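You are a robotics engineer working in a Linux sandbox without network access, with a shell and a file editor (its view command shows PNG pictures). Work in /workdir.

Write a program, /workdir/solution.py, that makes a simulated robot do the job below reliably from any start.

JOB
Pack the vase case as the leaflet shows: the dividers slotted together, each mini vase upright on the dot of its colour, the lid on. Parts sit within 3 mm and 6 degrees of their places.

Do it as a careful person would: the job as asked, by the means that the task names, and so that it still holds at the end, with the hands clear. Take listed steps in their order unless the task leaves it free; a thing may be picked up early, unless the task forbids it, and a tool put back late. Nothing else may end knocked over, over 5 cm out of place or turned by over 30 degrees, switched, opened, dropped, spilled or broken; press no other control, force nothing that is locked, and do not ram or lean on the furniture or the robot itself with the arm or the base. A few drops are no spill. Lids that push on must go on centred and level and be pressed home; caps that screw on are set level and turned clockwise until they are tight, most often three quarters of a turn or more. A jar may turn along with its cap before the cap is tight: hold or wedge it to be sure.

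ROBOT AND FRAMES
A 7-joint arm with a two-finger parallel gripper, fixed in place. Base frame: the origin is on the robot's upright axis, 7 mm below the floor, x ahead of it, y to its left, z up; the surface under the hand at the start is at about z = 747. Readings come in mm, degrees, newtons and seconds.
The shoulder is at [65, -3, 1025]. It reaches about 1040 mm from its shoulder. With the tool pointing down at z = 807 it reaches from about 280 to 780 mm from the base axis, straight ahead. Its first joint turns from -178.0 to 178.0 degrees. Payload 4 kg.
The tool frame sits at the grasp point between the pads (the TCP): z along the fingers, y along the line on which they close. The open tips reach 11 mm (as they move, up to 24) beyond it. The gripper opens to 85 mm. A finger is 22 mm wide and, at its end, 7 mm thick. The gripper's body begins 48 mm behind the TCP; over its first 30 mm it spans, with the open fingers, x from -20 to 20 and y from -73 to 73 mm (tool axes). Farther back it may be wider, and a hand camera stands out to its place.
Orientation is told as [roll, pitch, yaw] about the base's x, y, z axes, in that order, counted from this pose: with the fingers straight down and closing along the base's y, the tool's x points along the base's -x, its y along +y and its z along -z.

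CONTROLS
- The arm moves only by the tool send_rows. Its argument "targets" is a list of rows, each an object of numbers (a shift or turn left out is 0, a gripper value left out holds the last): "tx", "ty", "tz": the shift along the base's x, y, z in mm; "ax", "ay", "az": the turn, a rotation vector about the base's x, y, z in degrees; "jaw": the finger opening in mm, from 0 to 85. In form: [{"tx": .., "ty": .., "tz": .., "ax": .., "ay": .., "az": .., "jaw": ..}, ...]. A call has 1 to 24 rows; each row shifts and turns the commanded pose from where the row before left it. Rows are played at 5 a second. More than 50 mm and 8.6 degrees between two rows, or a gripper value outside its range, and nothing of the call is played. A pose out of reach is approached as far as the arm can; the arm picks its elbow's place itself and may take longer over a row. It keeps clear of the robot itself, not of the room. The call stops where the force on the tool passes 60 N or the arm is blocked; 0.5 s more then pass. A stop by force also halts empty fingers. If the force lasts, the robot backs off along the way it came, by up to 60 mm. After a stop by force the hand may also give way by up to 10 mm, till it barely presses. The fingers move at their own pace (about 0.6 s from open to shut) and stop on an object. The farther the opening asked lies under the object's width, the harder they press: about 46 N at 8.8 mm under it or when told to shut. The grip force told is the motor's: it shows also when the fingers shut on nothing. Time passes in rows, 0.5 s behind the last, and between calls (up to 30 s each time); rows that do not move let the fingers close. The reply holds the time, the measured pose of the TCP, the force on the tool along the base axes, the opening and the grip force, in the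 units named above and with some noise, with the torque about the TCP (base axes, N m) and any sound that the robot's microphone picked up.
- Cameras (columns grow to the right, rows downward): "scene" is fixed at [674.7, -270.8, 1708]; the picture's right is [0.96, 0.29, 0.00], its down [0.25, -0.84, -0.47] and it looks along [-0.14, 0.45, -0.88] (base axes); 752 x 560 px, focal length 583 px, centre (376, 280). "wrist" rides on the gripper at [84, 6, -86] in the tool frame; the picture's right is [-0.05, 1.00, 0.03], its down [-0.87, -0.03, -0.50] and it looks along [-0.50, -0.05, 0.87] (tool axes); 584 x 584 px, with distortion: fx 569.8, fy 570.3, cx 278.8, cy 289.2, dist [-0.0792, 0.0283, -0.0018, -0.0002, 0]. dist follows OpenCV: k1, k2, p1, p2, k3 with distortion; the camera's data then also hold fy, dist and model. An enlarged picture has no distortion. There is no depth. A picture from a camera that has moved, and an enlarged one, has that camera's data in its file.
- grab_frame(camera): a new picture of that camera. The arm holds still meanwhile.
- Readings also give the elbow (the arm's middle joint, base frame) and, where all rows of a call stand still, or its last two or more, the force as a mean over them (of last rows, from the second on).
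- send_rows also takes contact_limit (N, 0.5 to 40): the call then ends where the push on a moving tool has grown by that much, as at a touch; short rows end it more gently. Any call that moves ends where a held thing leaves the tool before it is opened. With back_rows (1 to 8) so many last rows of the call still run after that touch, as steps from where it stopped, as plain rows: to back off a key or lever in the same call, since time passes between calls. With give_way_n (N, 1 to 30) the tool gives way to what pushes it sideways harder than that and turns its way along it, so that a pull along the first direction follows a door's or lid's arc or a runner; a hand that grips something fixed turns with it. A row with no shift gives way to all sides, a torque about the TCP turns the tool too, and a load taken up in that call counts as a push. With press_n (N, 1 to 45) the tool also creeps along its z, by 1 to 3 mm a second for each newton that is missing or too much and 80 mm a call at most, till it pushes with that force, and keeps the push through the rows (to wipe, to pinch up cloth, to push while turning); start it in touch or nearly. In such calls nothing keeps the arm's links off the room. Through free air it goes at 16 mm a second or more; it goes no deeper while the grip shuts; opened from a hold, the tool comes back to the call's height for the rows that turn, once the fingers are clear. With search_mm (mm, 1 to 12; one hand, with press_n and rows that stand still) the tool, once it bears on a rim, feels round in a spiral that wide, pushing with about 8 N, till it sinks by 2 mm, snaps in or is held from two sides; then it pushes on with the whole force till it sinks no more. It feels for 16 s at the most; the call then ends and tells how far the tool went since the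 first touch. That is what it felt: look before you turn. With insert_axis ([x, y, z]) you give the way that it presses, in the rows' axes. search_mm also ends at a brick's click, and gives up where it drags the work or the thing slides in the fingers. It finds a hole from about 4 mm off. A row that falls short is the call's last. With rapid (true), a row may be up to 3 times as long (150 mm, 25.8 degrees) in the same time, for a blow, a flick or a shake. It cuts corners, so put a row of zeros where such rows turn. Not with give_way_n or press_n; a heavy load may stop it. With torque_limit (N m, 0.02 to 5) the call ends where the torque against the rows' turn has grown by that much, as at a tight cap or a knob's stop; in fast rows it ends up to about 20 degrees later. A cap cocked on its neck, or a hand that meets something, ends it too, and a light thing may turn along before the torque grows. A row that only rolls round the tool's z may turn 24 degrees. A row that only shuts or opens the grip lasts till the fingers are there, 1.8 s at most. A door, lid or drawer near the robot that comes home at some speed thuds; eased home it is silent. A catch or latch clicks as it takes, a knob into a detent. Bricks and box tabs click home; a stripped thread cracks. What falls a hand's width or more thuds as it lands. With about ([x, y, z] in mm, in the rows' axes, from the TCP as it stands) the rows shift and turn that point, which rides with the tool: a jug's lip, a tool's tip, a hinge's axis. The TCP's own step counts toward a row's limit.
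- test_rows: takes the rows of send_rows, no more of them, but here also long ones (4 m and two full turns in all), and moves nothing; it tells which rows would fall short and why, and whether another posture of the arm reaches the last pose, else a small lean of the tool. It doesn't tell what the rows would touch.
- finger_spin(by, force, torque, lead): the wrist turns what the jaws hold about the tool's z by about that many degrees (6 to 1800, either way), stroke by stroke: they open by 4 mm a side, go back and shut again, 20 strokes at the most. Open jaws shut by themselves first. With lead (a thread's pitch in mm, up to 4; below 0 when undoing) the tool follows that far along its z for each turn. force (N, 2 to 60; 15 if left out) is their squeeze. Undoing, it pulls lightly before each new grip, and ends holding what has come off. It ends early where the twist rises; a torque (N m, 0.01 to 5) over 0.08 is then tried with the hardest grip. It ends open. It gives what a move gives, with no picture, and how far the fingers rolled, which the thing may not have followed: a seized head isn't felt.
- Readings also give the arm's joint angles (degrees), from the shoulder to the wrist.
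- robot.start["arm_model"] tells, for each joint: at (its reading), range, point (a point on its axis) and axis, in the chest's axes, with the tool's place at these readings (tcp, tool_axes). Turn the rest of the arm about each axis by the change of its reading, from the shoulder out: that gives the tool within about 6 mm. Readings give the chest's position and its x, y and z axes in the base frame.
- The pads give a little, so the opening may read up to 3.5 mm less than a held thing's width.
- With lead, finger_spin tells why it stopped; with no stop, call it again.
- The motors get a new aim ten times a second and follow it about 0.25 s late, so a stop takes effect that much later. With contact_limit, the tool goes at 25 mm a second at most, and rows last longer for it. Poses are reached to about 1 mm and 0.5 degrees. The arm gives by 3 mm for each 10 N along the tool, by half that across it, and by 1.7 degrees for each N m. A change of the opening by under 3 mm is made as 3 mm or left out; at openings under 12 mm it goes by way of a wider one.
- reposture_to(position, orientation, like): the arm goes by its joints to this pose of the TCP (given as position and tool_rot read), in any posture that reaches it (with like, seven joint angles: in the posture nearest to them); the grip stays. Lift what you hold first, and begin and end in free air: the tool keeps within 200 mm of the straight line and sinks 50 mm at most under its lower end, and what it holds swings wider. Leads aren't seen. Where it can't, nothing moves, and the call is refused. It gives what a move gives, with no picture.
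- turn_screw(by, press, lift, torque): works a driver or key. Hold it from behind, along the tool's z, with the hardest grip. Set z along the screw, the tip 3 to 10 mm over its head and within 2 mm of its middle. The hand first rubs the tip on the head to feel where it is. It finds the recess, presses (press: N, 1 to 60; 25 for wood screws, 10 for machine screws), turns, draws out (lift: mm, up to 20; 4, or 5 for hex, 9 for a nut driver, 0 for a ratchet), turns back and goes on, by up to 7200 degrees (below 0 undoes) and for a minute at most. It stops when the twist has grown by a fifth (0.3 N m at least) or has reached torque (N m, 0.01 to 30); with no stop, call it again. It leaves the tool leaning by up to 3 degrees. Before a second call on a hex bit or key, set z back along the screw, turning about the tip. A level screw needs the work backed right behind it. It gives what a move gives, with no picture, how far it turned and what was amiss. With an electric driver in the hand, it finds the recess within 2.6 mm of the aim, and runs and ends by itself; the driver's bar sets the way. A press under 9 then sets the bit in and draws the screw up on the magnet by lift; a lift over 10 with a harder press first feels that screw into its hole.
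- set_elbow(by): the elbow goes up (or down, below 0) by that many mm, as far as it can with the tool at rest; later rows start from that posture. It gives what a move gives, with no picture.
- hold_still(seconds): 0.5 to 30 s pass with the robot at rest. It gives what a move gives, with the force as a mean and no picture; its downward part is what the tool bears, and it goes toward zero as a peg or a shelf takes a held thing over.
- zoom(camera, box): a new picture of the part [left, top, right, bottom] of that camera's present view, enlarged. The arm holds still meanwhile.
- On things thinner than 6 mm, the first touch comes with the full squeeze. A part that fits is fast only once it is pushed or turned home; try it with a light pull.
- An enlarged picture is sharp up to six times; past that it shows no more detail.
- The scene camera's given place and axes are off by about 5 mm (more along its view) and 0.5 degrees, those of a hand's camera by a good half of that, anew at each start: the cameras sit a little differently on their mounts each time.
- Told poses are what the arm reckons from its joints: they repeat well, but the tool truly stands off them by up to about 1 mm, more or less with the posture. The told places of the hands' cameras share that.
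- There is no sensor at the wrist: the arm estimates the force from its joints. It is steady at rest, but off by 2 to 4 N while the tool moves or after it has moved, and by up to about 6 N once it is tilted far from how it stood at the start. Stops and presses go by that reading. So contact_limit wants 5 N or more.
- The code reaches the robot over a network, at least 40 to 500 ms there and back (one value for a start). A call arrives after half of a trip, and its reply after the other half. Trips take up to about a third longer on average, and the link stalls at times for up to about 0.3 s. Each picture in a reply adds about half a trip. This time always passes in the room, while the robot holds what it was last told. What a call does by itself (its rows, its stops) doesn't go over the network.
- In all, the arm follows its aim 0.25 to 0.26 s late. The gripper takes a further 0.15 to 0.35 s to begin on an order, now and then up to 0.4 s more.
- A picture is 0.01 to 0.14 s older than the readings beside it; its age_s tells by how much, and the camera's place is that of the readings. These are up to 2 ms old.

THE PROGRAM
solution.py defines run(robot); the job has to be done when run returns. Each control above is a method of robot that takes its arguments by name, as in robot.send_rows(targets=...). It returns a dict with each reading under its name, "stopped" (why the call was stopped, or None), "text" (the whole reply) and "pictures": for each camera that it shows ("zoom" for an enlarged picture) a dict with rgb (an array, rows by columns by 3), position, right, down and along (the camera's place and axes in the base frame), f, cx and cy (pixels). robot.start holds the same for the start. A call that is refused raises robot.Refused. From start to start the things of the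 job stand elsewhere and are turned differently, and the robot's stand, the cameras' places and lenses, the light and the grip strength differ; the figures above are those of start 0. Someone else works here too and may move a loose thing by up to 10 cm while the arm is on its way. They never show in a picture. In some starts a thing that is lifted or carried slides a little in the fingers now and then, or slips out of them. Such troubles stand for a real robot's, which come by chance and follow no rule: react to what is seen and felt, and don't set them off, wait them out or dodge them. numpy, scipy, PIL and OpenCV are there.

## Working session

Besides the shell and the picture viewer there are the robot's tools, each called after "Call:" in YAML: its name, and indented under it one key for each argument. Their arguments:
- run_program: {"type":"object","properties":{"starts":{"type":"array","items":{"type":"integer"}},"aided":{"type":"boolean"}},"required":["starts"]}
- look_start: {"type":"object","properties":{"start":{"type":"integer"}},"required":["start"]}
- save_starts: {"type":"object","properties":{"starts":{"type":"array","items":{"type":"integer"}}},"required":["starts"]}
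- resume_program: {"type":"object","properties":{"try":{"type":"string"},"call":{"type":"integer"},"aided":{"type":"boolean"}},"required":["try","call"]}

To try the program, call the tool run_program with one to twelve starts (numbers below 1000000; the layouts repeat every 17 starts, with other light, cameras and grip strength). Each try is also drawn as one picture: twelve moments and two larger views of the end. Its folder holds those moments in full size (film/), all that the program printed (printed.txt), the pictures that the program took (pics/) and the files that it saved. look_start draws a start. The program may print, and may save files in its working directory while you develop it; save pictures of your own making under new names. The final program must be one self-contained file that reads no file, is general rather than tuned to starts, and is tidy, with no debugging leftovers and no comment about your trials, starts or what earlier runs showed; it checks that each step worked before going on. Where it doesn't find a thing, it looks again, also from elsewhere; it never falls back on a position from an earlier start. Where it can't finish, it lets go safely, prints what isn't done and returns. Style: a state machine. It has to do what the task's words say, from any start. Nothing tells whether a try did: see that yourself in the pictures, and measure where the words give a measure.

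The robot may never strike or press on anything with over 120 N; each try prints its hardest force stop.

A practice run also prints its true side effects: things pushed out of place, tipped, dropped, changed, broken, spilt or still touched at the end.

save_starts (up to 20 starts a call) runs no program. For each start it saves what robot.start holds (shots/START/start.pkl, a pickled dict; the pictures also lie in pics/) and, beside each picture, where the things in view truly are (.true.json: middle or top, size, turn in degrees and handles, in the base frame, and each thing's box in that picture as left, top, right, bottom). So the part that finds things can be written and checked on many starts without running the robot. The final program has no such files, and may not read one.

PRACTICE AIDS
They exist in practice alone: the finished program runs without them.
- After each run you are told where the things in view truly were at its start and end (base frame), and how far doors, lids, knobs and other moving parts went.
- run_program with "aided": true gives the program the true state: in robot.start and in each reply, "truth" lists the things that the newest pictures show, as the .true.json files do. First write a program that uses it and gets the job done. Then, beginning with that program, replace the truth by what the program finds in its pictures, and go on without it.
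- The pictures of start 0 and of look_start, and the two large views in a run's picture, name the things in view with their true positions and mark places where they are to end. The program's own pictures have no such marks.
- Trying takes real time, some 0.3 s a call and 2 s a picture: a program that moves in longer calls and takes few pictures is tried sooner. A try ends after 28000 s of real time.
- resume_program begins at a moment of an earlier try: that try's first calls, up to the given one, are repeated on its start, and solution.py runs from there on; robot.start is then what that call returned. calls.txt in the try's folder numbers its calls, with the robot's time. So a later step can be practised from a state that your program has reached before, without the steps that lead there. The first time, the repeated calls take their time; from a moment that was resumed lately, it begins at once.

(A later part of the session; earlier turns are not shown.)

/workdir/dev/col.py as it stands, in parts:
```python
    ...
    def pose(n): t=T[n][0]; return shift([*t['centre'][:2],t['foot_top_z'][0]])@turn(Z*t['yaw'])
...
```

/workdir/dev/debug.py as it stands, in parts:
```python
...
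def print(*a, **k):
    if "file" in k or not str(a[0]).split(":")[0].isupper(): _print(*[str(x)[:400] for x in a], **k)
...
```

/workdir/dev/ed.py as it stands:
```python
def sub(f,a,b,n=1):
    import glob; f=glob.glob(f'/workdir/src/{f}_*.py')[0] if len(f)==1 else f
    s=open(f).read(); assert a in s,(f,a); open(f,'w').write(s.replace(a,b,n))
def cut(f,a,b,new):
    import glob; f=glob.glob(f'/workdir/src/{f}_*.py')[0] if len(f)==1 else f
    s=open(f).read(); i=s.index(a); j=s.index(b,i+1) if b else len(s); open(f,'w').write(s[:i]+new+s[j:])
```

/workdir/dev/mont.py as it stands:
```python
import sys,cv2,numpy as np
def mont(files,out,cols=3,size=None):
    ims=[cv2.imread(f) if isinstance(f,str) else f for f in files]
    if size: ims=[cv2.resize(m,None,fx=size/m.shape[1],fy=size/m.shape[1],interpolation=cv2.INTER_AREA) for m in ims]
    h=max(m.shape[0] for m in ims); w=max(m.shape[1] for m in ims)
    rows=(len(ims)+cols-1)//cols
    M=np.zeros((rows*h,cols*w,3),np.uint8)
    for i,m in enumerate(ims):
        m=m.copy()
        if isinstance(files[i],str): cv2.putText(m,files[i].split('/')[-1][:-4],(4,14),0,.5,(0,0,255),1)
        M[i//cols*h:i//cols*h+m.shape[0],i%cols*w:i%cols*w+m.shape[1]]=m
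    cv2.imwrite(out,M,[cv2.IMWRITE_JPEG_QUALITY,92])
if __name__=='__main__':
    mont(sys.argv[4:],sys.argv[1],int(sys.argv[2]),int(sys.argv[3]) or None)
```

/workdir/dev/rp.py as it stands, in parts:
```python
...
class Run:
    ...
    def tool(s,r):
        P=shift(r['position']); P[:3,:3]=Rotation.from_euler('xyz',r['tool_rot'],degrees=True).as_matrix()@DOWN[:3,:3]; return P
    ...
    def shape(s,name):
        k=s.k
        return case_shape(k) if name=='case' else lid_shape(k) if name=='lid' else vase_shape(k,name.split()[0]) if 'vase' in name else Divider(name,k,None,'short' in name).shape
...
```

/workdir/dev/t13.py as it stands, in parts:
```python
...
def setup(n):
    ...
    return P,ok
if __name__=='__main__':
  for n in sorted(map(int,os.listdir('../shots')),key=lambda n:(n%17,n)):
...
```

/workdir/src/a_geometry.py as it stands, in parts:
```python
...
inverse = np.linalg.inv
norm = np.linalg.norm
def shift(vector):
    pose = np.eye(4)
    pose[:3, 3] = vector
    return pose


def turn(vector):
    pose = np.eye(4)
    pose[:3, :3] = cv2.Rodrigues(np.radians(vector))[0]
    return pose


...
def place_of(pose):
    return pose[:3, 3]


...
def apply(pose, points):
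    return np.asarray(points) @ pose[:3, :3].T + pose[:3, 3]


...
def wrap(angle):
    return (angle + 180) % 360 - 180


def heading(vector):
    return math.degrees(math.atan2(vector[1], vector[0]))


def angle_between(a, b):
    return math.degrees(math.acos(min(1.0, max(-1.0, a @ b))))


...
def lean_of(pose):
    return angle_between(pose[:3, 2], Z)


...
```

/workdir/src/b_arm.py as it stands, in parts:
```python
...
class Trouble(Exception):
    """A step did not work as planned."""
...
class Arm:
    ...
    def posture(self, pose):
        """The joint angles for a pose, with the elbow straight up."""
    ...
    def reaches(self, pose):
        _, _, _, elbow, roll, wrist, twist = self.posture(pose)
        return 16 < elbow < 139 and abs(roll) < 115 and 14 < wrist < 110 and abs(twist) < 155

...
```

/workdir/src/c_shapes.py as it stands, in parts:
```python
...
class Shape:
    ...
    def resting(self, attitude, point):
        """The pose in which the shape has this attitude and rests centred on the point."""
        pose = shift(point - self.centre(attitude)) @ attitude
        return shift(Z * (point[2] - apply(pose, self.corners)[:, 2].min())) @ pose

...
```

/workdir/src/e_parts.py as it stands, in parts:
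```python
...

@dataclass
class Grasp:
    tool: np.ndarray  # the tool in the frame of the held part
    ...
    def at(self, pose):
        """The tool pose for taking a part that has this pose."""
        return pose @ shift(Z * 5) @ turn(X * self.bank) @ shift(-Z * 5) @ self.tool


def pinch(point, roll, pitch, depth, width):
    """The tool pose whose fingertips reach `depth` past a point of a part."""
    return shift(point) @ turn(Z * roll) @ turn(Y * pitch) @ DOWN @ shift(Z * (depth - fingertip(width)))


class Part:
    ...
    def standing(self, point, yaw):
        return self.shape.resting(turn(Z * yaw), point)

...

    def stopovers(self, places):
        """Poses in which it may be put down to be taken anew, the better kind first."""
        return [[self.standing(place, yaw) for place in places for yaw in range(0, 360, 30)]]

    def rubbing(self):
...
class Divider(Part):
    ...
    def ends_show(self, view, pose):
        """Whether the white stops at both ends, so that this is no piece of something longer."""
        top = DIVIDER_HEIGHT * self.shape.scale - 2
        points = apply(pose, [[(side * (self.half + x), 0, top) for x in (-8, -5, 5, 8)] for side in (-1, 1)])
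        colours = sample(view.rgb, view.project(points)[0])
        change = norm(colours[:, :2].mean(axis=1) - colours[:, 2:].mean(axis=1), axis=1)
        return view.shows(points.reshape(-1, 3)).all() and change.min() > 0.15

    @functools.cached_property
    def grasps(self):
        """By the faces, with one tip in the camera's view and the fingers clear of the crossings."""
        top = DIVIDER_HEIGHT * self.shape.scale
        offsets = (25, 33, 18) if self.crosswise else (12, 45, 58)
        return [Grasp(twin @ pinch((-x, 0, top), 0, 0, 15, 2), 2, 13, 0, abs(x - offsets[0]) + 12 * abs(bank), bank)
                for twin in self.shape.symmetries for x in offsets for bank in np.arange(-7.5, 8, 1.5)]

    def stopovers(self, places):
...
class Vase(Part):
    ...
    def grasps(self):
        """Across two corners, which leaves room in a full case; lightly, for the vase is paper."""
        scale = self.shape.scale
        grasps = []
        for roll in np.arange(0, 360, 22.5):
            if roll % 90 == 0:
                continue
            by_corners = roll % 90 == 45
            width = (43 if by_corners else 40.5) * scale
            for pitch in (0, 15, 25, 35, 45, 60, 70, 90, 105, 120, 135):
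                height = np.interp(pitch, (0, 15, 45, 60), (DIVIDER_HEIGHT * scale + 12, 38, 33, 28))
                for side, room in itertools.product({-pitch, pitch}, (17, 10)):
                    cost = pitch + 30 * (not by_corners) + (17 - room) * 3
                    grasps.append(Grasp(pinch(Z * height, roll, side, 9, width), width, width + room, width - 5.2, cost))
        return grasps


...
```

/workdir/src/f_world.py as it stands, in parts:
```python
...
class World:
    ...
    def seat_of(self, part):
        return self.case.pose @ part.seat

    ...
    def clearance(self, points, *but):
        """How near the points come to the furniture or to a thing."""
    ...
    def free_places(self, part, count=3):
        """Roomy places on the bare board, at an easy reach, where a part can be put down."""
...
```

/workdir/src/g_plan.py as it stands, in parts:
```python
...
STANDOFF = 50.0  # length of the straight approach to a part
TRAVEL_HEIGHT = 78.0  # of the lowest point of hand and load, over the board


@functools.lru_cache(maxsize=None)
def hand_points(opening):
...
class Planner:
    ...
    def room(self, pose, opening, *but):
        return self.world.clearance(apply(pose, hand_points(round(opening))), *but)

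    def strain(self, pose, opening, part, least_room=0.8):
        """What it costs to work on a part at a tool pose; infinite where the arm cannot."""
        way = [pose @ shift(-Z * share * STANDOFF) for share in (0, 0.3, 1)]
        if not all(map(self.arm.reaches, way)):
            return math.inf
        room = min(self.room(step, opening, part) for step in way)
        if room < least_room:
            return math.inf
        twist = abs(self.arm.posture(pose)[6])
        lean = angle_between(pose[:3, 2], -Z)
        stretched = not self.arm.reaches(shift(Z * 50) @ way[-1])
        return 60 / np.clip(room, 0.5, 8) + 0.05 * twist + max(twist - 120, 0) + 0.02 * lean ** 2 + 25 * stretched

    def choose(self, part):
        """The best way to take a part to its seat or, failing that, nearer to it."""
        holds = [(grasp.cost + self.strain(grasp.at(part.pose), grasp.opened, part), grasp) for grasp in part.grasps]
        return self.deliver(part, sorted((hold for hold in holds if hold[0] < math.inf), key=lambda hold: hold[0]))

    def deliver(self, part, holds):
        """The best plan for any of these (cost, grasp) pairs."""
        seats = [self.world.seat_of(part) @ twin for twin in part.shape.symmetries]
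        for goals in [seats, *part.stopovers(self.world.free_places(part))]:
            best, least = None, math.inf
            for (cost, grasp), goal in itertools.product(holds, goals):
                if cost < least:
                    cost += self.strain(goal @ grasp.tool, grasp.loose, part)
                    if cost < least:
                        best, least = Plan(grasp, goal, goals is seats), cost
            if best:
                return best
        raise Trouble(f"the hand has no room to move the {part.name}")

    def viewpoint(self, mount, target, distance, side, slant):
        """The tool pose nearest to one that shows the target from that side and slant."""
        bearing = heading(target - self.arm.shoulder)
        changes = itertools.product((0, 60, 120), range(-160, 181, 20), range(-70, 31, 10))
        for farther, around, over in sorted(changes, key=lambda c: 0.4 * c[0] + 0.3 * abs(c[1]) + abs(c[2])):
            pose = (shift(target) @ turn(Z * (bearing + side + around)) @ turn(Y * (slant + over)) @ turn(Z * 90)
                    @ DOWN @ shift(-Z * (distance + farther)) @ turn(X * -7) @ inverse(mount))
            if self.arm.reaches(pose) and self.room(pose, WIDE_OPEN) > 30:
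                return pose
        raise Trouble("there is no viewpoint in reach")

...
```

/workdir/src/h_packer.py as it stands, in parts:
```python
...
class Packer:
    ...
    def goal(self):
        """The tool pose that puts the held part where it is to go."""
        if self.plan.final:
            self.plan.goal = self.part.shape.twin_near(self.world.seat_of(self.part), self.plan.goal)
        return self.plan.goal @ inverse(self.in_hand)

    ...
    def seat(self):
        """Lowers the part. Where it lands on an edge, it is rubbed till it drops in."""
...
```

```bash
cd /workdir && ls runs/013_start8 runs/013_start8/film | head -40; grep -n "CHOOSE blue\|FIND green" runs/013_start8/log.txt | head -3; cat dev/tv.py; sed -n '/FIND green/,$p' runs/013_start8/log.txt | head -60 | cut -c1-170
```

```text
runs/013_start8:
calls.pkl
calls.txt
film
film.png
fits.pkl
log.txt
pics
printed.txt
solution.py

runs/013_start8/film:
00_0s.png
01_33s.png
02_66s.png
03_105s.png
04_152s.png
05_193s.png
06_273s.png
07_344s.png
08_479s.png
09_660s.png
10_734s.png
11_841s.png
621:CHOOSE blue vase cpu 40
622:FIND green vase cpu 40
654:FIND green vase cpu 42
"""offline helpers"""
import sys,pickle,glob,time
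sys.path.insert(0,'/workdir/dev')
from mont import mont
exec(''.join(open(f).read() for f in sorted(glob.glob('/workdir/src/*.py'))))
np.set_printoptions(suppress=True,precision=2,linewidth=200)
def draw(view,sights,img=None,k=1):
    if img is None: img=cv2.resize((view.rgb[...,::-1]*255).astype(np.uint8),None,fx=k,fy=k,interpolation=cv2.INTER_CUBIC)
    for s in sights:
        if s is None or not len(s.match.points): continue
        uv=(view.project(apply(s.pose,s.match.points))[0]+.5)*k-.5
        for u,h in zip(uv,s.match.hits(s.pose)): cv2.circle(img,(int(round(u[0])),int(round(u[1]))),1 if k>1 else 0,(0,255,0) if h else (255,0,255),-1)
    return img
def crop(view,s,k=3,size=300,shape=None):
    img=draw(view,[s],k=k)
    if not len(s.match.points): return cv2.resize(img,(size,size))
    uv=view.project(apply(s.pose,s.match.points))[0]*k; c=(uv.min(0)+uv.max(0))/2; h=int(np.ptp(uv,axis=0).max()*1.25+20)
    return cv2.resize(cv2.getRectSubPix(img,(h,h),(float(c[0]),float(c[1]))),(size,size),interpolation=cv2.INTER_AREA)
def tpose(t): return shift([*t['centre'][:2],t['foot_top_z'][0]])@turn(Z*t['yaw'])
def load6(s):
    d=pickle.load(open(f'/workdir/runs/006_start{s}/log.pkl','rb')); V=[]
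    for t,p in [('start',d['start']['pictures']['wrist'])]+d['log']:
        if 'dist' in p:
            v=View(p); v.hand=[(h,v.told@inverse(d['M'])) for h in hand_solids(85)[:6]]; V.append((t,v))
    d['scale']=d['truth']['blue project board'][0]['size'][0]/805
    return d,V
S6=(1,2,7,8,10,12,13,14,16,22)
FIND green vase cpu 40
   #238 send_rows n=14 lim=None t=466.0 p=[731.9, -76.5, 904.7] r=[5.3, 8.2, 171.0] F=[2.3, 1.4, 0.0] w=48.0 0.0N  
   #239 pic 68
      locate green sup 0.87 shown 1.00 d [ 0.3 -0.2 -1.2] [ 0.9  0.4 -0.5]
   #240 reposture_to n=0 lim=None t=467.4 p=[732.5, -75.7, 905.5] r=[5.3, 8.2, 171.0] F=[2.2, 1.0, 1.2] w=48.0 0.1N  
  = green vase [750.64 -47.07 763.23] ERR [-0.52 -0.32  0.29] yaw 5.9 lean 92.0/92
GRASP green vase cpu 40
   #241 send_rows n=21 lim=None t=473.7 p=[757.4, -58.6, 824.3] r=[-0.5, -12.8, -58.0] F=[2.1, 0.4, -1.1] w=56.0 0.1N  
   #242 pic 69
      locate green sup 0.89 shown 1.00 d [-0.   0.2  0.4] [-0.1 -0.7 -0.1]
   #243 send_rows n=1 lim=None t=474.9 p=[758.4, -59.1, 820.9] r=[-0.7, -13.6, -57.9] F=[0.6, -0.2, -0.1] w=56.0 0.1N  
   #244 send_rows n=16 lim=6.0 t=478.7 p=[762.7, -69.0, 776.9] r=[-0.7, -13.5, -57.9] F=[2.5, 1.0, -0.1] w=56.0 0.1N  
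   #245 send_rows n=1 lim=None t=480.7 p=[763.2, -68.3, 777.1] r=[-0.7, -13.5, -57.9] F=[2.1, 1.6, 0.5] w=37.1 20.4N  
   #246 send_rows n=4 lim=None t=482.2 p=[763.0, -69.0, 797.3] r=[-0.7, -13.5, -57.9] F=[1.6, 1.4, 0.6] w=37.1 19.9N  
  plan [-12.25   5.07  24.45] pitch 105 39.333744423239324 False
CARRY green vase cpu 41
   #247 send_rows n=22 lim=None t=487.3 p=[656.0, 44.9, 846.8] r=[-1.6, -13.1, -179.6] F=[1.8, 0.8, -0.3] w=36.8 19.3N  
   #248 pic 70
      load green est [-0.43 -0.08  1.54] [-0.31  1.72  0.11] sup 0.86 true [ 0.84 -0.33  2.14] 92 /93.6 
  = green vase [680.07  45.72 833.54] ERR [-1.1  -0.28  0.87] yaw 10.3 lean 93.6/92
  = case [464.82 264.85 750.2 ] ERR [-0.19 -1.15  0.17] yaw -0.5 lean 0.0/0
SEAT green vase cpu 41
   #249 send_rows n=2 lim=None t=488.7 p=[656.8, 44.6, 843.7] r=[-1.9, -14.9, -179.5] F=[2.3, 0.3, -0.5] w=36.8 19.8N  
   #250 send_rows n=24 lim=6.0 t=494.2 p=[656.9, 44.7, 808.3] r=[-2.0, -14.8, -179.5] F=[2.1, 1.7, 0.0] w=36.8 19.8N  
   #251 send_rows n=16 lim=6.0 t=498.0 p=[656.8, 44.6, 785.8] r=[-2.0, -14.7, -179.4] F=[0.4, 0.9, 4.8] w=36.8 20.3N  
   #252 pic 71
      load green est [-0.29 -0.1   1.19] [0.04 1.39 0.09] sup 0.94 true [ 0.44 -0.73  2.5 ] 91 /91.7 
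  seated [-0.43 -0.15  0.36] [-0.05 -0.3  -0.46]
RELEASE green vase cpu 42
   #253 send_rows n=1 lim=None t=499.2 p=[656.9, 44.7, 785.8] r=[-2.0, -14.8, -179.4] F=[1.0, 1.0, 3.7] w=36.8 20.1N  
   #254 send_rows n=1 lim=None t=500.5 p=[657.1, 44.7, 784.8] r=[-2.0, -14.8, -179.4] F=[2.2, 0.8, 1.5] w=46.1 0.1N  
   #255 send_rows n=7 lim=None t=502.6 p=[669.5, 43.7, 833.0] r=[-2.0, -14.8, -179.4] F=[1.3, 0.9, 0.0] w=46.1 0.1N  
FIND green vase cpu 42
   #256 send_rows n=6 lim=None t=504.5 p=[646.7, 36.5, 917.3] r=[6.0, -1.7, -178.7] F=[2.4, 1.0, 0.3] w=46.1 0.1N  
   #257 pic 72
      locate green sup 0.83 shown 1.00 d [-1.1 -0.3  0. ] [-0.5  0.5  1.3]
   #258 reposture_to n=0 lim=None t=505.8 p=[648.0, 36.0, 917.8] r=[5.9, -1.6, -178.7] F=[1.7, -0.1, 1.7] w=46.1 0.0N  
  = green vase [680.79  45.96 773.1 ] ERR [-0.42 -0.28  2.19] yaw 6.5 lean 92.0/92
GRASP green vase cpu 42
   #259 send_rows n=6 lim=None t=509.0 p=[650.5, 44.7, 836.0] r=[-0.7, 1.9, -179.5] F=[1.6, 0.8, 0.3] w=57.0 0.0N  
   #260 pic 73
      locate green sup 0.86 shown 1.00 d [ 0.8 -0.7  0.6] [ 0.2 -0.1  0.4]
   #261 send_rows n=1 lim=None t=510.3 p=[650.3, 45.3, 830.4] r=[-0.2, 2.0, -179.6] F=[2.0, 1.6, 1.9] w=57.0 0.0N  
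   #262 send_rows n=16 lim=6.0 t=514.2 p=[651.5, 46.6, 784.5] r=[-0.2, 1.8, -179.6] F=[3.1, 0.8, 0.0] w=57.0 0.0N  
   #263 send_rows n=1 lim=None t=515.6 p=[651.4, 45.4, 785.3] r=[-0.2, 1.9, -179.6] F=[2.2, 0.2, 1.0] w=37.1 16.6N  
   #264 send_rows n=4 lim=None t=517.1 p=[652.0, 46.3, 804.9] r=[-0.3, 1.9, -179.6] F=[1.1, 1.5, 0.6] w=37.1 17.8N  
  plan [-12.68   5.25  28.  ] pitch 90 39.333744423239324 False
CARRY green vase cpu 43
   #265 send_rows n=7 lim=None t=519.1 p=[652.5, 44.7, 847.2] r=[-1.4, 2.1, 179.9] F=[1.7, 1.7, 0.4] w=37.1 17.6N  
   #266 pic 74
      load green est [ 0.43 -0.15 -0.54] [-0.13  0.33  0.48] sup 0.80 true [ 1.29 -0.97  1.21] 93 /92.4 
  = green vase [681.27  44.89 834.81] ERR [-0.93 -0.86  1.69] yaw 7.7 lean 92.4/93
  = case [464.82 264.85 750.2 ] ERR [-0.19 -1.15  0.17] yaw -0.5 lean 0.0/0
SEAT green vase cpu 43
   #267 send_rows n=3 lim=None t=520.8 p=[652.5, 43.9, 841.7] r=[-1.7, 1.7, -179.7] F=[0.7, 1.0, 1.2] w=37.1 17.3N  
   #268 send_rows n=24 lim=6.0 t=526.2 p=[652.2, 43.6, 806.0] r=[-1.7, 1.7, -179.6] F=[1.6, 1.6, 0.2] w=37.1 17.5N  
   #269 send_rows n=16 lim=6.0 t=530.4 p=[652.2, 44.3, 785.1] r=[-1.6, 1.6, -179.6] F=[1.2, 0.4, 1.2] w=37.1 17.5N stopped in row 16: the force on the tool changed by as 
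   #270 pic 75
      load green est [-0.07 -0.4   0.34] [-0.06  0.46  1.27] sup 0.82 true [ 1.29 -0.25  1.59] 92 /92.1 
  seated [-0.19  0.39  0.39] [ 0.88 -0.19 -0.08]
```

```bash
cd /workdir/dev && python - <<'E'
from mont import mont
import cv2
mont([cv2.imread(f'/workdir/runs/013_start8/film/{f}') for f in ('00_0s.png','09_660s.png')],'/workdir/v/a.jpg',2,700)
E
cat > t16.py <<'E'
from t13 import *
import sys
P,ok=setup(8); W=P.world; pl=P.planner
for p in W.parts[:8]: p.pose=W.seat_of(p); p.packed=True
v=W.parts[8]; print(v.name, W.level, place_of(W.board), heading(W.board[:,0]), W.free_places(v))
R=pickle.load(open('../runs/013_start8/fits.pkl','rb'))
f=[f for f in R if f['n']==257 and 'green' in f['name']][0]; W.put(v,f['pose']); print(v.pose)
for g in v.grasps:
    p=angle_between(g.tool[:3,2],-Z); t=g.at(v.pose)
    if p<75 and t[2,2]<-.3 and abs(t[2,1])<.4:
        way=[t@shift(-Z*s*50) for s in (0,.3,1)]
        seats=[pl.strain(W.seat_of(v)@tw@g.tool,g.loose,v) for tw in v.shape.symmetries]
        print(round(p),round(g.width),round(g.opened),'y.z',round(t[2,1],2),[P.arm.reaches(w) for w in way],P.arm.posture(t).round(),round(pl.room(t,g.opened,v),1),pl.strain(t,g.opened,v),np.round(seats))
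E
python t16.py
```

```text
green vase 750.0 [468.26 303.1  750.  ] -48.69138336181643 [array([650.,  95., 750.]), array([580., 100., 750.]), array([610.,  35., 750.])]
[[  0.04  -0.    -1.   680.79]
 [ -0.37  -0.93  -0.01  45.96]
 [ -0.93   0.37  -0.03 773.1 ]
 [  0.     0.     0.     1.  ]]
25 42 59 y.z 0.39 [np.False_, np.False_, np.False_] [  -2.   68.    0.  131. -168.   87.  -21.] -41.3 inf [inf inf inf inf]
25 42 52 y.z 0.39 [np.False_, np.False_, np.False_] [  -2.   68.    0.  131. -168.   87.  -21.] -41.3 inf [inf inf inf inf]
35 42 59 y.z 0.39 [np.False_, np.False_, np.False_] [  -5.   58.    0.  129. -160.   67.  -24.] -22.4 inf [inf inf inf inf]
35 42 52 y.z 0.39 [np.False_, np.False_, np.False_] [  -5.   58.    0.  129. -160.   67.  -24.] -22.4 inf [inf inf inf inf]
45 42 59 y.z 0.39 [np.False_, np.False_, np.False_] [  -7.   51.    0.  124. -149.   47.  -33.] -4.5 inf [inf inf inf inf]
45 42 52 y.z 0.39 [np.False_, np.False_, np.False_] [  -7.   51.    0.  124. -149.   47.  -33.] -4.5 inf [inf inf inf inf]
60 42 59 y.z 0.39 [np.True_, np.True_, np.True_] [  -9.   47.    0.  110. -107.   26.  -75.] -2.3 inf [inf inf inf inf]
60 42 52 y.z 0.39 [np.True_, np.True_, np.True_] [  -9.   47.    0.  110. -107.   26.  -75.] -2.1 inf [inf inf inf inf]
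70 42 59 y.z 0.39 [np.True_, np.True_, np.True_] [  -9.   47.    0.  100.  -64.   28. -118.] -1.2 inf [inf inf inf inf]
70 42 52 y.z 0.39 [np.True_, np.True_, np.True_] [  -9.   47.    0.  100.  -64.   28. -118.] -1.0 inf [inf inf inf inf]
25 39 56 y.z 0.01 [np.False_, np.False_, np.False_] [  8.  66.   0. 132. 173.  84.  -3.] -39.1 inf [inf inf inf inf]
25 39 49 y.z 0.01 [np.False_, np.False_, np.False_] [  8.  66.   0. 132. 173.  84.  -3.] -39.1 inf [inf inf inf inf]
35 39 56 y.z 0.01 [np.False_, np.False_, np.False_] [  7.  56.   0. 130. 174.  63.  -1.] -23.5 inf [inf inf inf inf]
35 39 49 y.z 0.01 [np.False_, np.False_, np.False_] [  7.  56.   0. 130. 174.  63.  -1.] -23.5 inf [inf inf inf inf]
45 39 56 y.z 0.01 [np.False_, np.False_, np.False_] [  7.  48.   0. 124. 174.  40.   0.] -0.2 inf [inf inf inf inf]
45 39 49 y.z 0.01 [np.False_, np.False_, np.False_] [  7.  48.   0. 124. 174.  40.   0.] -0.2 inf [inf inf inf inf]
60 39 56 y.z 0.01 [np.False_, np.False_, np.False_] [  6.  43.   0. 111. 162.   7.  13.] 10.7 inf [inf inf inf inf]
60 39 49 y.z 0.01 [np.False_, np.False_, np.False_] [  6.  43.   0. 111. 162.   7.  13.] 9.6 inf [inf inf inf inf]
70 39 56 y.z 0.01 [np.False_, np.False_, np.False_] [  5.  44.   0. 101.   5.  13. 171.] 11.9 inf [inf inf inf inf]
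70 39 49 y.z 0.01 [np.False_, np.False_, np.False_] [  5.  44.   0. 101.   5.  13. 171.] 10.7 inf [inf inf inf inf]
25 42 59 y.z -0.39 [np.False_, np.False_, np.False_] [  -2.   68.    0.  131. -168.   87.  159.] -5.3 inf [inf inf inf inf]
25 42 52 y.z -0.39 [np.False_, np.False_, np.False_] [  -2.   68.    0.  131. -168.   87.  159.] -5.3 inf [inf inf inf inf]
35 42 59 y.z -0.39 [np.False_, np.False_, np.False_] [  -5.   58.    0.  129. -160.   67.  156.] -4.0 inf [inf inf inf inf]
35 42 52 y.z -0.39 [np.False_, np.False_, np.False_] [  -5.   58.    0.  129. -160.   67.  156.] -3.4 inf [inf inf inf inf]
45 42 59 y.z -0.39 [np.False_, np.False_, np.False_] [  -7.   51.    0.  124. -149.   47.  147.] -3.6 inf [inf inf inf inf]
45 42 52 y.z -0.39 [np.False_, np.False_, np.False_] [  -7.   51.    0.  124. -149.   47.  147.] -3.2 inf [inf inf inf inf]
60 42 59 y.z -0.39 [np.True_, np.True_, np.True_] [  -9.   47.    0.  110. -107.   26.  105.] -2.3 inf [inf inf inf inf]
60 42 52 y.z -0.39 [np.True_, np.True_, np.True_] [  -9.   47.    0.  110. -107.   26.  105.] -2.1 inf [inf inf inf inf]
70 42 59 y.z -0.39 [np.True_, np.True_, np.True_] [ -9.  47.   0. 100. -64.  28.  62.] -1.2 inf [inf inf inf inf]
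70 42 52 y.z -0.39 [np.True_, np.True_, np.True_] [ -9.  47.   0. 100. -64.  28.  62.] -1.0 inf [inf inf inf inf]
25 39 56 y.z -0.01 [np.False_, np.False_, np.False_] [  8.  66.   0. 132. 173.  84. 177.] -0.2 inf [inf inf inf inf]
25 39 49 y.z -0.01 [np.False_, np.False_, np.False_] [  8.  66.   0. 132. 173.  84. 177.] -0.2 inf [inf inf inf inf]
35 39 56 y.z -0.01 [np.False_, np.False_, np.False_] [  7.  56.   0. 130. 174.  63. 179.] 8.9 inf [inf inf inf inf]
35 39 49 y.z -0.01 [np.False_, np.False_, np.False_] [  7.  56.   0. 130. 174.  63. 179.] 8.2 inf [inf inf inf inf]
45 39 56 y.z -0.01 [np.False_, np.False_, np.False_] [   7.   48.    0.  124.  174.   40. -180.] 9.3 inf [inf inf inf inf]
45 39 49 y.z -0.01 [np.False_, np.False_, np.False_] [   7.   48.    0.  124.  174.   40. -180.] 8.4 inf [inf inf inf inf]
60 39 56 y.z -0.01 [np.False_, np.False_, np.False_] [   6.   43.    0.  111.  162.    7. -167.] 10.7 inf [inf inf inf inf]
60 39 49 y.z -0.01 [np.False_, np.False_, np.False_] [   6.   43.    0.  111.  162.    7. -167.] 9.6 inf [inf inf inf inf]
70 39 56 y.z -0.01 [np.False_, np.True_, np.True_] [  5.  44.   0. 101.   5.  13.  -9.] 11.9 inf [inf inf inf inf]
70 39 49 y.z -0.01 [np.False_, np.True_, np.True_] [  5.  44.   0. 101.   5.  13.  -9.] 10.7 inf [inf inf inf inf]
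```

View /workdir/v/a.jpg

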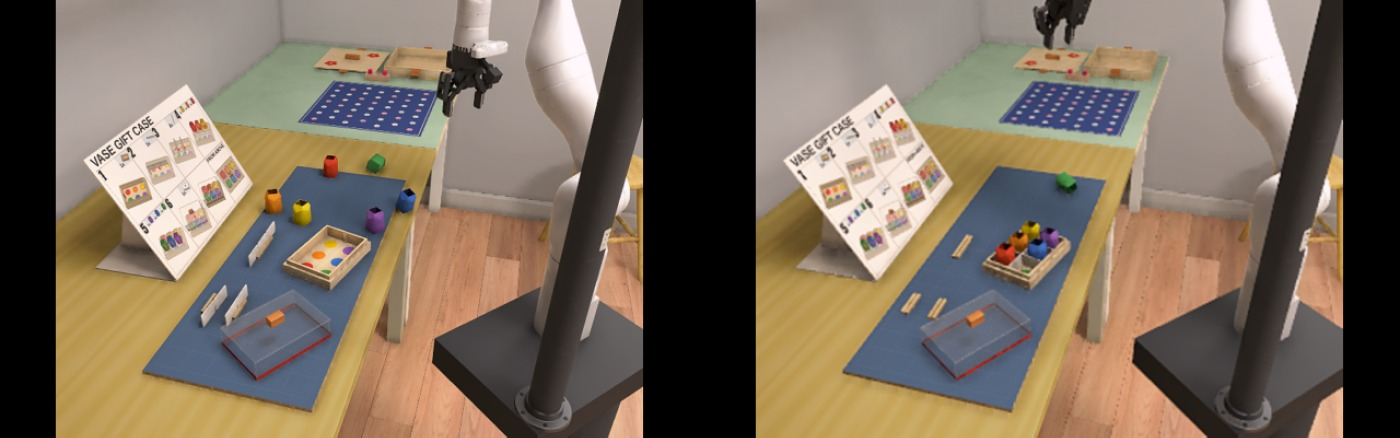

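```bash
cd /workdir/dev && python - <<'E'
from ed import *
cut('g','    def strain(','    def viewpoint(','''    def strain(self, pose, opening, part, least_room=0.8):
        """What it costs to work on a part at a tool pose; infinite where the arm cannot."""
        lean = angle_between(pose[:3, 2], -Z)
        way = [pose @ shift(-Z * share * STANDOFF) for share in (0, 0.3, 1)]
        if lean > 80 or not all(map(self.arm.reaches, way)):
            return math.inf
        room = math.inf
        for step in way:
            room = min(room, self.room(step, opening, part))
            if room < least_room:
                return math.inf
        *_, roll, wrist, twist = abs(self.arm.posture(pose))
        awkward = 0.05 * twist + max(twist - 120, 0) + 3 * max(roll - 95, 0) + 5 * max(24 - wrist, 0)
        stretched = not self.arm.reaches(shift(Z * 50) @ way[-1])
        return 60 / np.clip(room, 0.5, 8) + awkward + 0.02 * lean ** 2 + 25 * stretched

    def taking(self, part, grasp, pose):
        return self.strain(grasp.at(pose), grasp.opened, part)

    def leaving(self, part, grasp, pose):
        return self.strain(pose @ grasp.tool, grasp.loose, part)

    def choose(self, part):
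        """The best way to take a part to its seat or, failing that, nearer to it."""
        return self.deliver(part, ranked((grasp.cost + self.taking(part, grasp, part.pose), grasp) for grasp in part.grasps))

    def deliver(self, part, holds):
        """The best plan for any of these (cost, grasp) pairs. Stopovers are priced back from the seat."""
        goals = [(0, self.world.seat_of(part) @ twin) for twin in part.shape.symmetries]
        for stage, stopovers in enumerate([*part.stopovers(self.world), []]):
            cost, pair = cheapest(ranked((a + b, (grasp, goal)) for a, grasp in holds for b, goal in goals),
                                  lambda pair: self.leaving(part, *pair))
            if pair:
                return Plan(*pair, final=stage == 0)
            onward = ranked((grasp.cost + cheapest(goals, lambda goal: self.leaving(part, grasp, goal))[0], grasp)
                            for grasp in part.grasps if holds and stopovers)
            goals = ranked((cheapest(onward, lambda grasp: self.taking(part, grasp, pose))[0], pose) for pose in stopovers)
        raise Trouble(f"the hand has no room to move the {part.name}")

''')
sub('g','''@dataclass
class Plan:''','''def ranked(options):
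    """The possible ones of some (cost, thing) pairs, the cheapest first."""
    return sorted((option for option in options if option[0] < math.inf), key=lambda option: option[0])


def cheapest(options, surcharge):
    """The (cost, thing) pair, of ranked ones, that is about the cheapest with its surcharge."""
    best = math.inf, None
    for cost, thing in options:
        if cost + GOOD_ENOUGH < best[0]:
            best = min(best, (cost + surcharge(thing), thing), key=lambda option: option[0])
    return best


@dataclass
class Plan:''')
sub('g','''over the board

''','''over the board
GOOD_ENOUGH = 10.0  # a strain so low that it is not worth looking for less

''')
sub('e','''    def stopovers(self, places):
        """Poses in which it may be put down to be taken anew, the better kind first."""
        return [[self.standing(place, yaw) for place in places for yaw in range(0, 360, 30)]]
''','''    def stopovers(self, world):
        """Lists of poses in which it may be put down to be taken anew, the better kind first."""
        return [[self.standing(place, yaw) for place in world.free_places(self) for yaw in range(0, 360, 30)]]
''')
sub('e','''    def stopovers(self, places):
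        """It stands up''','''    def stopovers(self, world):
        """It stands up''')
cut('e','''    def stopovers(self, places):
        lying''','    @functools.cached_property','''    def stopovers(self, world):
        attitudes = [turn(Z * yaw) @ turn(Y * 92) @ turn(Z * roll) @ twin
                     for yaw in range(0, 360, 30) for roll in (-21, 21) for twin in self.shape.symmetries]
        lying = [self.shape.resting(attitude, place) for place in world.free_places(self) for attitude in attitudes]
        return super().stopovers(world) + [lying]

''')
E
cat > t16.py <<'E'
"""lying vases anywhere: simulate plan chains"""
from t13 import *
import sys
from multiprocessing import Pool
def trial(a):
    n,seed=a; rng=np.random.default_rng(seed); P,ok=setup(n); W=P.world; pl=P.planner; k=rng.integers(3,9)
    for p in W.parts[:k]: p.pose=W.seat_of(p); p.packed=True
    v=W.parts[k]
    if v.pose is None: return ''
    W.put(v,v.shape.resting(turn(Z*rng.uniform(0,360))@turn(Y*92)@turn(Z*rng.choice([-21,21])),place_of(v.pose))); out=f"{n} {v.name[:3]}:"
    for i in range(5):
        t=time.time()
        try: plan=pl.choose(v)
        except Trouble: return out+f' FAIL {time.time()-t:.0f}s'
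        out+=f" p{angle_between(plan.grasp.tool[:3,2],-Z):.0f}>{lean_of(plan.goal):.0f}({time.time()-t:.0f}s)"
        if plan.final: return out
        W.put(v,shift([*rng.normal(0,1,2),0])@plan.goal@turn(rng.normal(0,1,3)))
    return out+' LOOP'
if __name__=='__main__':
    with Pool(os.cpu_count()) as p: print(' | '.join(p.map(trial,[(n,n+100*s) for n in range(17) for s in range(3)])))
E
nproc; time OMP_NUM_THREADS=1 python t16.py
```

```text
2
Still running in the background as job /tmp/bash_jobs.1000/b8fa14bf3856 (pid 4660).
```

```bash
cat /tmp/bash_jobs.1000/b8fa14bf3856/stdout /tmp/bash_jobs.1000/b8fa14bf3856/stderr
```

```text
2
0 gre: p45>0(4s) p0>0(1s) | 0 blu: p45>0(4s) p0>0(1s) | 0 yel: p35>0(5s) p0>0(1s) | 1 red: p90>92(46s) p45>0(4s) p0>0(1s) | 1 ora: p45>0(4s) p0>0(1s) | 1 ora: p60>0(4s) p0>0(1s) | 2 gre: p90>92(45s) p35>0(4s) p0>0(1s) | 2 red: p90>92(44s) p45>0(4s) p0>0(1s) | 2 ora: p90>92(45s) p60>0(4s) p0>0(1s) | 3 blu: p45>0(4s) p0>0(1s) | 3 pur: p105>92(44s) p45>0(4s) p0>0(1s) | 3 ora: p90>92(47s) p35>0(4s) p0>0(1s) | 4 blu: p60>0(4s) p0>0(1s) | 4 blu: p35>0(5s) p0>0(1s) | 4 blu: p70>0(4s) p0>0(1s) | 5 blu: p60>0(4s) p0>0(1s) | 5 ora: p90>92(46s) p45>0(4s) p0>0(1s) | 5 pur: p105>92(45s) p45>0(4s) p0>0(1s) | 6 red: p60>0(4s) p0>0(1s) | 6 pur: p90>92(42s) p45>0(4s) p0>0(1s) | 6 pur: p45>0(4s) p0>0(1s) | 7 gre: p90>92(39s) p35>0(4s) p0>0(1s) | 7 yel: p90>92(42s) p45>0(4s) p0>0(1s) | 7 yel: p90>92(41s) p45>0(4s) p0>0(1s) | 8 blu: p70>0(3s) p0>0(1s) | 8 yel: p60>0(4s) p0>0(1s) | 8 gre: p70>0(3s) p0>0(1s) | 9 red: p45>0(4s) p0>0(1s) | 9 pur: p120>92(44s) p45>0(4s) p0>0(1s) | 9 blu: p45>0(4s) p0>0(1s) | 10 blu: p60>0(3s) p0>0(1s) | 10 pur: p90>92(42s) p35>0(4s) p0>0(1s) | 10 ora: p35>0(5s) p0>0(1s) | 11 yel: p90>92(45s) p35>0(5s) p0>0(1s) | 11 red: p120>92(45s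) p35>0(4s) p0>0(1s) | 11 yel: p60>0(4s) p0>0(1s) | 12 pur: p90>92(43s) p45>0(4s) p0>0(1s) | 12 ora: FAIL 0s | 12 yel: FAIL 0s | 13 gre: p70>0(3s) p0>0(1s) | 13 ora: p60>0(3s) p0>0(1s) | 13 ora: p90>92(44s) p35>0(4s) p0>0(1s) | 14 yel: p60>0(4s) p0>0(1s) | 14 yel: p105>92(44s) p35>0(4s) p0>0(1s) | 14 yel: p60>0(4s) p0>0(1s) | 15 gre: FAIL 0s | 15 pur: p70>0(3s) p0>0(1s) | 15 gre: p105>92(44s) p35>0(4s) p0>0(1s) | 16 pur: p60>0(4s) p0>0(1s) | 16 ora: p60>0(4s) p0>0(1s) | 16 gre: p45>0(4s) p0>0(1s)

real	10m5.029s
user	18m31.991s
sys	0m1.049s
```

```bash
cd /workdir/dev && python - <<'E'
from ed import *
cut('g','        goals = [(0, self.world.seat_of','        raise Trouble(f"the hand has no room','''        places = [(0, self.world.seat_of(part))]
        for stage, stopovers in enumerate([*part.stopovers(self.world), []]):
            goals = [(cost, pose @ twin) for cost, pose in places for twin in part.shape.symmetries]
            _, pair = cheapest(ranked((a + b, (grasp, goal)) for a, grasp in holds for b, goal in goals),
                               lambda pair: self.leaving(part, *pair))
            if pair:
                return Plan(*pair, final=stage == 0)
            onward = ranked((grasp.cost + cheapest(goals, lambda goal: self.leaving(part, grasp, goal))[0], grasp)
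                            for grasp in part.grasps if holds and stopovers)
            places = ranked((cheapest(onward, lambda grasp: self.taking(part, grasp, pose))[0], pose) for pose in stopovers)
''')
cut('e','''        attitudes = [turn(Z * yaw) @ turn(Y * 92)''','        lying =','''        attitudes = [turn(Z * yaw) @ turn(Y * 92) @ turn(Z * roll) for yaw in range(0, 360, 30) for roll in (-21, 21)]
''')
sub('e',"for yaw in range(0, 360, 30)]]","for yaw in range(0, 360 // len(self.shape.symmetries), 30)]]")
sub('e','''        return [[self.standing(place, yaw) for place in world.free_places(self) for yaw in range(0, 360 // len(self.shape.symmetries), 30)]]''','''        yaws = range(0, 360 // len(self.shape.symmetries), 30)
        return [[self.standing(place, yaw) for place in world.free_places(self) for yaw in yaws]]''')
E
cat > t17.py <<'E'
from t13 import *
for n,seed in ((12,112),(12,212),(15,15)):
    rng=np.random.default_rng(seed); P,ok=setup(n); W=P.world; pl=P.planner; k=rng.integers(3,9)
    for p in W.parts[:k]: p.pose=W.seat_of(p); p.packed=True
    v=W.parts[k]
    W.put(v,v.shape.resting(turn(Z*rng.uniform(0,360))@turn(Y*92)@turn(Z*rng.choice([-21,21])),place_of(v.pose)))
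    d=place_of(v.pose)-P.arm.shoulder
    print(n,v.name,'r',norm(d[:2]).round(),'axis',round(wrap(heading(v.pose[:,2])-heading(d))),'clear',W.clearance(apply(v.pose,v.shape.skin),v).round(),apply(inverse(W.board),place_of(v.pose)))
    for g in v.grasps:
        t=g.at(v.pose)
        if t[2,2]<-.5 and abs(t[2,1])<.1 and g.opened-g.width<12: print('  ',round(angle_between(g.tool[:3,2],-Z)),P.arm.posture(t).round(),round(pl.room(t,g.opened,v),1))
E
python t17.py
```

```text
12 orange vase r 818.0 axis -66 clear 0.0 [370.01 105.52  21.97]
   35 [ -6.  95.   0.   0. -48. 119. 120.] 6.6
   45 [ -5.  92.   0.   0. -40. 115. 121.] 6.8
   60 [ -1.  89.   0.   0. -28. 108. 121.] 8.0
   70 [  1.  87.   0.   0. -20. 103. 120.] 9.1
   90 [  8.  85.   0.   0.  -2.  94. 116.] 12.3
   105 [ 13.  86.   0.   0.  12.  88. 111.] 10.4
   120 [ 19.  88.   0.   0.  27.  83. 104.] 8.4
   135 [24. 92.  0.  0. 43. 81. 95.] 7.2
   35 [ -6.  95.   0.   0. -48. 119. -60.] -16.5
   45 [ -5.  92.   0.   0. -40. 115. -59.] 6.8
   60 [ -1.  89.   0.   0. -28. 108. -59.] 8.0
   70 [  1.  87.   0.   0. -20. 103. -60.] 9.1
   90 [  8.  85.   0.   0.  -2.  94. -64.] 12.3
   105 [ 13.  86.   0.   0.  12.  88. -69.] 10.4
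   120 [ 19.  88.   0.   0.  27.  83. -76.] 8.4
   135 [ 24.  92.   0.   0.  43.  81. -85.] 7.2
12 yellow vase r 783.0 axis 97 clear 0.0 [361.25  69.83  21.97]
   35 [32. 96.  0.  0. 55. 99. 75.] -25.5
   45 [29. 93.  0.  0. 46. 97. 78.] -1.9
   60 [24. 89.  0.  0. 32. 94. 83.] 8.0
   70 [20. 87.  0.  0. 22. 93. 87.] 9.1
   90 [12. 85.  0.  0.  2. 93. 94.] 10.7
   105 [  6.  86.   0.   0. -13.  95.  99.] 1.7
   120 [  1.  88.   0.   0. -28.  98. 104.] -6.2
   135 [ -4.  91.   0.   0. -41. 102. 107.] -9.3
   35 [  32.   96.    0.    0.   55.   99. -105.] 6.6
   45 [  29.   93.    0.    0.   46.   97. -102.] 6.8
   60 [ 24.  89.   0.   0.  32.  94. -97.] 8.0
   70 [ 20.  87.   0.   0.  22.  93. -93.] 9.1
   90 [ 12.  85.   0.   0.   2.  93. -86.] 11.2
   105 [  6.  86.   0.   0. -13.  95. -81.] 3.6
   120 [  1.  88.   0.   0. -28.  98. -76.] -5.7
   135 [ -4.  91.   0.   0. -41. 102. -73.] -10.0
15 green vase r 753.0 axis -76 clear 0.0 [295.23  97.32  22.74]
   35 [-10.  95.   0.   0. -50. 115. -67.] -15.8
   45 [ -8.  92.   0.   0. -41. 112. -67.] 7.7
   60 [ -4.  88.   0.   0. -29. 107. -68.] 8.9
   70 [ -1.  87.   0.   0. -20. 103. -69.] 10.0
   90 [  7.  85.   0.   0.  -1.  97. -73.] 13.2
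   105 [ 13.  85.   0.   0.  13.  94. -78.] 11.3
   120 [ 19.  87.   0.   0.  28.  91. -84.] 9.3
   135 [ 24.  91.   0.   0.  43.  91. -90.] 8.0
   35 [-10.  95.   0.   0. -50. 115. 113.] 7.4
   45 [ -8.  92.   0.   0. -41. 112. 113.] 7.7
   60 [ -4.  88.   0.   0. -29. 107. 112.] 8.9
   70 [ -1.  87.   0.   0. -20. 103. 111.] 10.0
   90 [  7.  85.   0.   0.  -1.  97. 107.] 13.2
   105 [ 13.  85.   0.   0.  13.  94. 102.] 11.3
   120 [19. 87.  0.  0. 28. 91. 96.] 9.3
   135 [24. 91.  0.  0. 43. 91. 90.] 8.0
```

```bash
cd /workdir/dev && python - <<'E'
from ed import *
sub('e','''                for side, room in itertools.product({-pitch, pitch}, (17, 10)):
                    cost = pitch + 30 * (not by_corners) + (17 - room) * 3
                    grasps.append(Grasp(pinch(Z * height, roll, side, 9, width), width, width + room, width - 5.2, cost))''','''                for side, (room, depth) in itertools.product({-pitch, pitch}, ((17, 9), (10, 9), (10, 4))):
                    cost = pitch + 30 * (not by_corners) + (17 - room) * 3 + (9 - depth) * 16
                    grasps.append(Grasp(pinch(Z * height, roll, side, depth, width), width, width + room, width - 5.2, cost))''')
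E
python - <<'E'
import pickle,glob
for d in sorted(glob.glob('/workdir/runs/01[013]_*/calls.pkl')):
    st,C=pickle.load(open(d,'rb')); out=[]; F=0; prev=85
    for n,k,r in C:
        if n!='send_rows' or isinstance(r,str): continue
        j=k['targets'][-1].get('jaw')
        if j==0: F=max(F,r['finger_force'])
        if len(k['targets'])==1 and 30<j<42 and prev>j+5: out.append(f"{r['gripper_width']-j:.1f}/{r['finger_force']:.0f}")
        prev=j
    print(d.split('/')[-2],F,' '.join(out[:12]))
E
for r in 014 015 016 017; do echo $r; grep -E "!|/[3-9][0-9]" /workdir/runs/${r}_start13/o.txt | cut -c1-150 | head -8; grep VASE /workdir/runs/${r}_start13/o.txt | head -1; done; head -12 /workdir/runs/014_start13/o.txt | cut -c1-150
```

```text
010_start0 39.7 
010_start3 17.2 3.1/7 3.1/7 3.1/7 3.1/8 3.4/7 3.1/7 3.1/7
010_start4 15.3 4.3/8 4.3/8 4.3/8 4.3/8 4.3/7 4.3/8 4.3/7
011_start0 39.7 2.7/8 2.7/9 3.1/7 3.1/8 2.7/8 2.7/10 2.7/9 2.7/9 2.7/9
011_start1 0 
011_start10 20.3 
011_start13 88.8 
011_start14 30.4 
011_start2 63.3 3.2/14 3.2/14 3.3/14 2.9/13 3.2/14 3.2/14 3.2/14 3.2/14
011_start3 17.3 3.1/7 3.1/7 3.1/8 3.1/7 3.1/7 3.1/7 3.1/7 3.1/7
011_start5 25.2 3.2/11 3.5/10 3.2/12 3.5/10 3.5/10 3.5/10 3.5/10 3.5/10 3.5/10 3.2/13
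011_start7 59.9 
011_start8 72.8 
013_start0 39.7 2.7/9 2.7/9 3.1/7 3.1/8 2.7/8 3.1/8 3.1/8 2.7/8
013_start1 27.1 3.1/10 3.1/10 3.1/10 3.1/10 3.1/9 3.3/10 3.1/9 3.1/10 3.1/9 3.1/10 3.1/10
013_start10 21.5 3.5/12 4.1/10 4.1/10 4.1/9 3.5/11 4.1/10 4.1/9 4.1/10
013_start12 16.7 
013_start13 88.4 -3.5/52
013_start14 30.1 0.6/0 4.4/10 4.0/11 4.0/10 4.0/10 3.8/13 3.4/10 4.4/9 4.0/11 4.0/10
013_start7 59.9 3.2/12 2.8/12 2.8/14 2.8/11 3.2/11 2.8/12 2.8/13 3.2/9 3.2/11
013_start8 72.5 3.1/14 3.1/15 3.1/16 3.1/15 3.1/15 3.1/16 3.1/15 3.0/20 3.0/17 3.0/16 3.0/16 3.0/16
014
45.5 48.4/0 45.6/0 43.2/2 40.0/0!crackS 60.8/0
015
move3: 38.4/1!S 
move4: 38.0/0!S 
move2: 37.6/0!S 
move2: 39.6/0!S 
move3: 38.8/0!S 
VASE 43.4
016
one3.5: 40.4/0!S 
VASE 43.4
017
ramp: 41.6/0!S 
early: 38.8/53 1.5s 40.4/0!S 
44.0 47.6/0 44.0/0 41.2/12  61.2/0
44.75 48.0/0 45.2/0 42.0/9 40.8/16 60.4/0
45.5 48.4/0 45.6/0 43.2/2 40.0/0!crackS 60.8/0
46.25 50.0/0 46.8/0 42.8/0 40.0/0 60.8/0
44.0 46.8/0 43.6/0 40.8/0  60.8/0
44.75 47.6/1 44.4/0 41.6/0 38.8/2 60.8/0
45.5 48.8/0 45.6/0 42.8/0 39.6/0 60.8/0
46.25 49.6/0 46.4/0 43.6/0 40.4/0 60.4/0
44.0 47.6/0 44.8/0 40.4/0  60.8/0
44.75 47.6/0 44.4/0 41.6/0 38.8/1 60.8/0
45.5 48.8/0 45.6/0 42.8/0 39.6/0 60.4/0
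46.25 49.6/0 46.8/1 43.6/0 39.6/0 60.8/0
```

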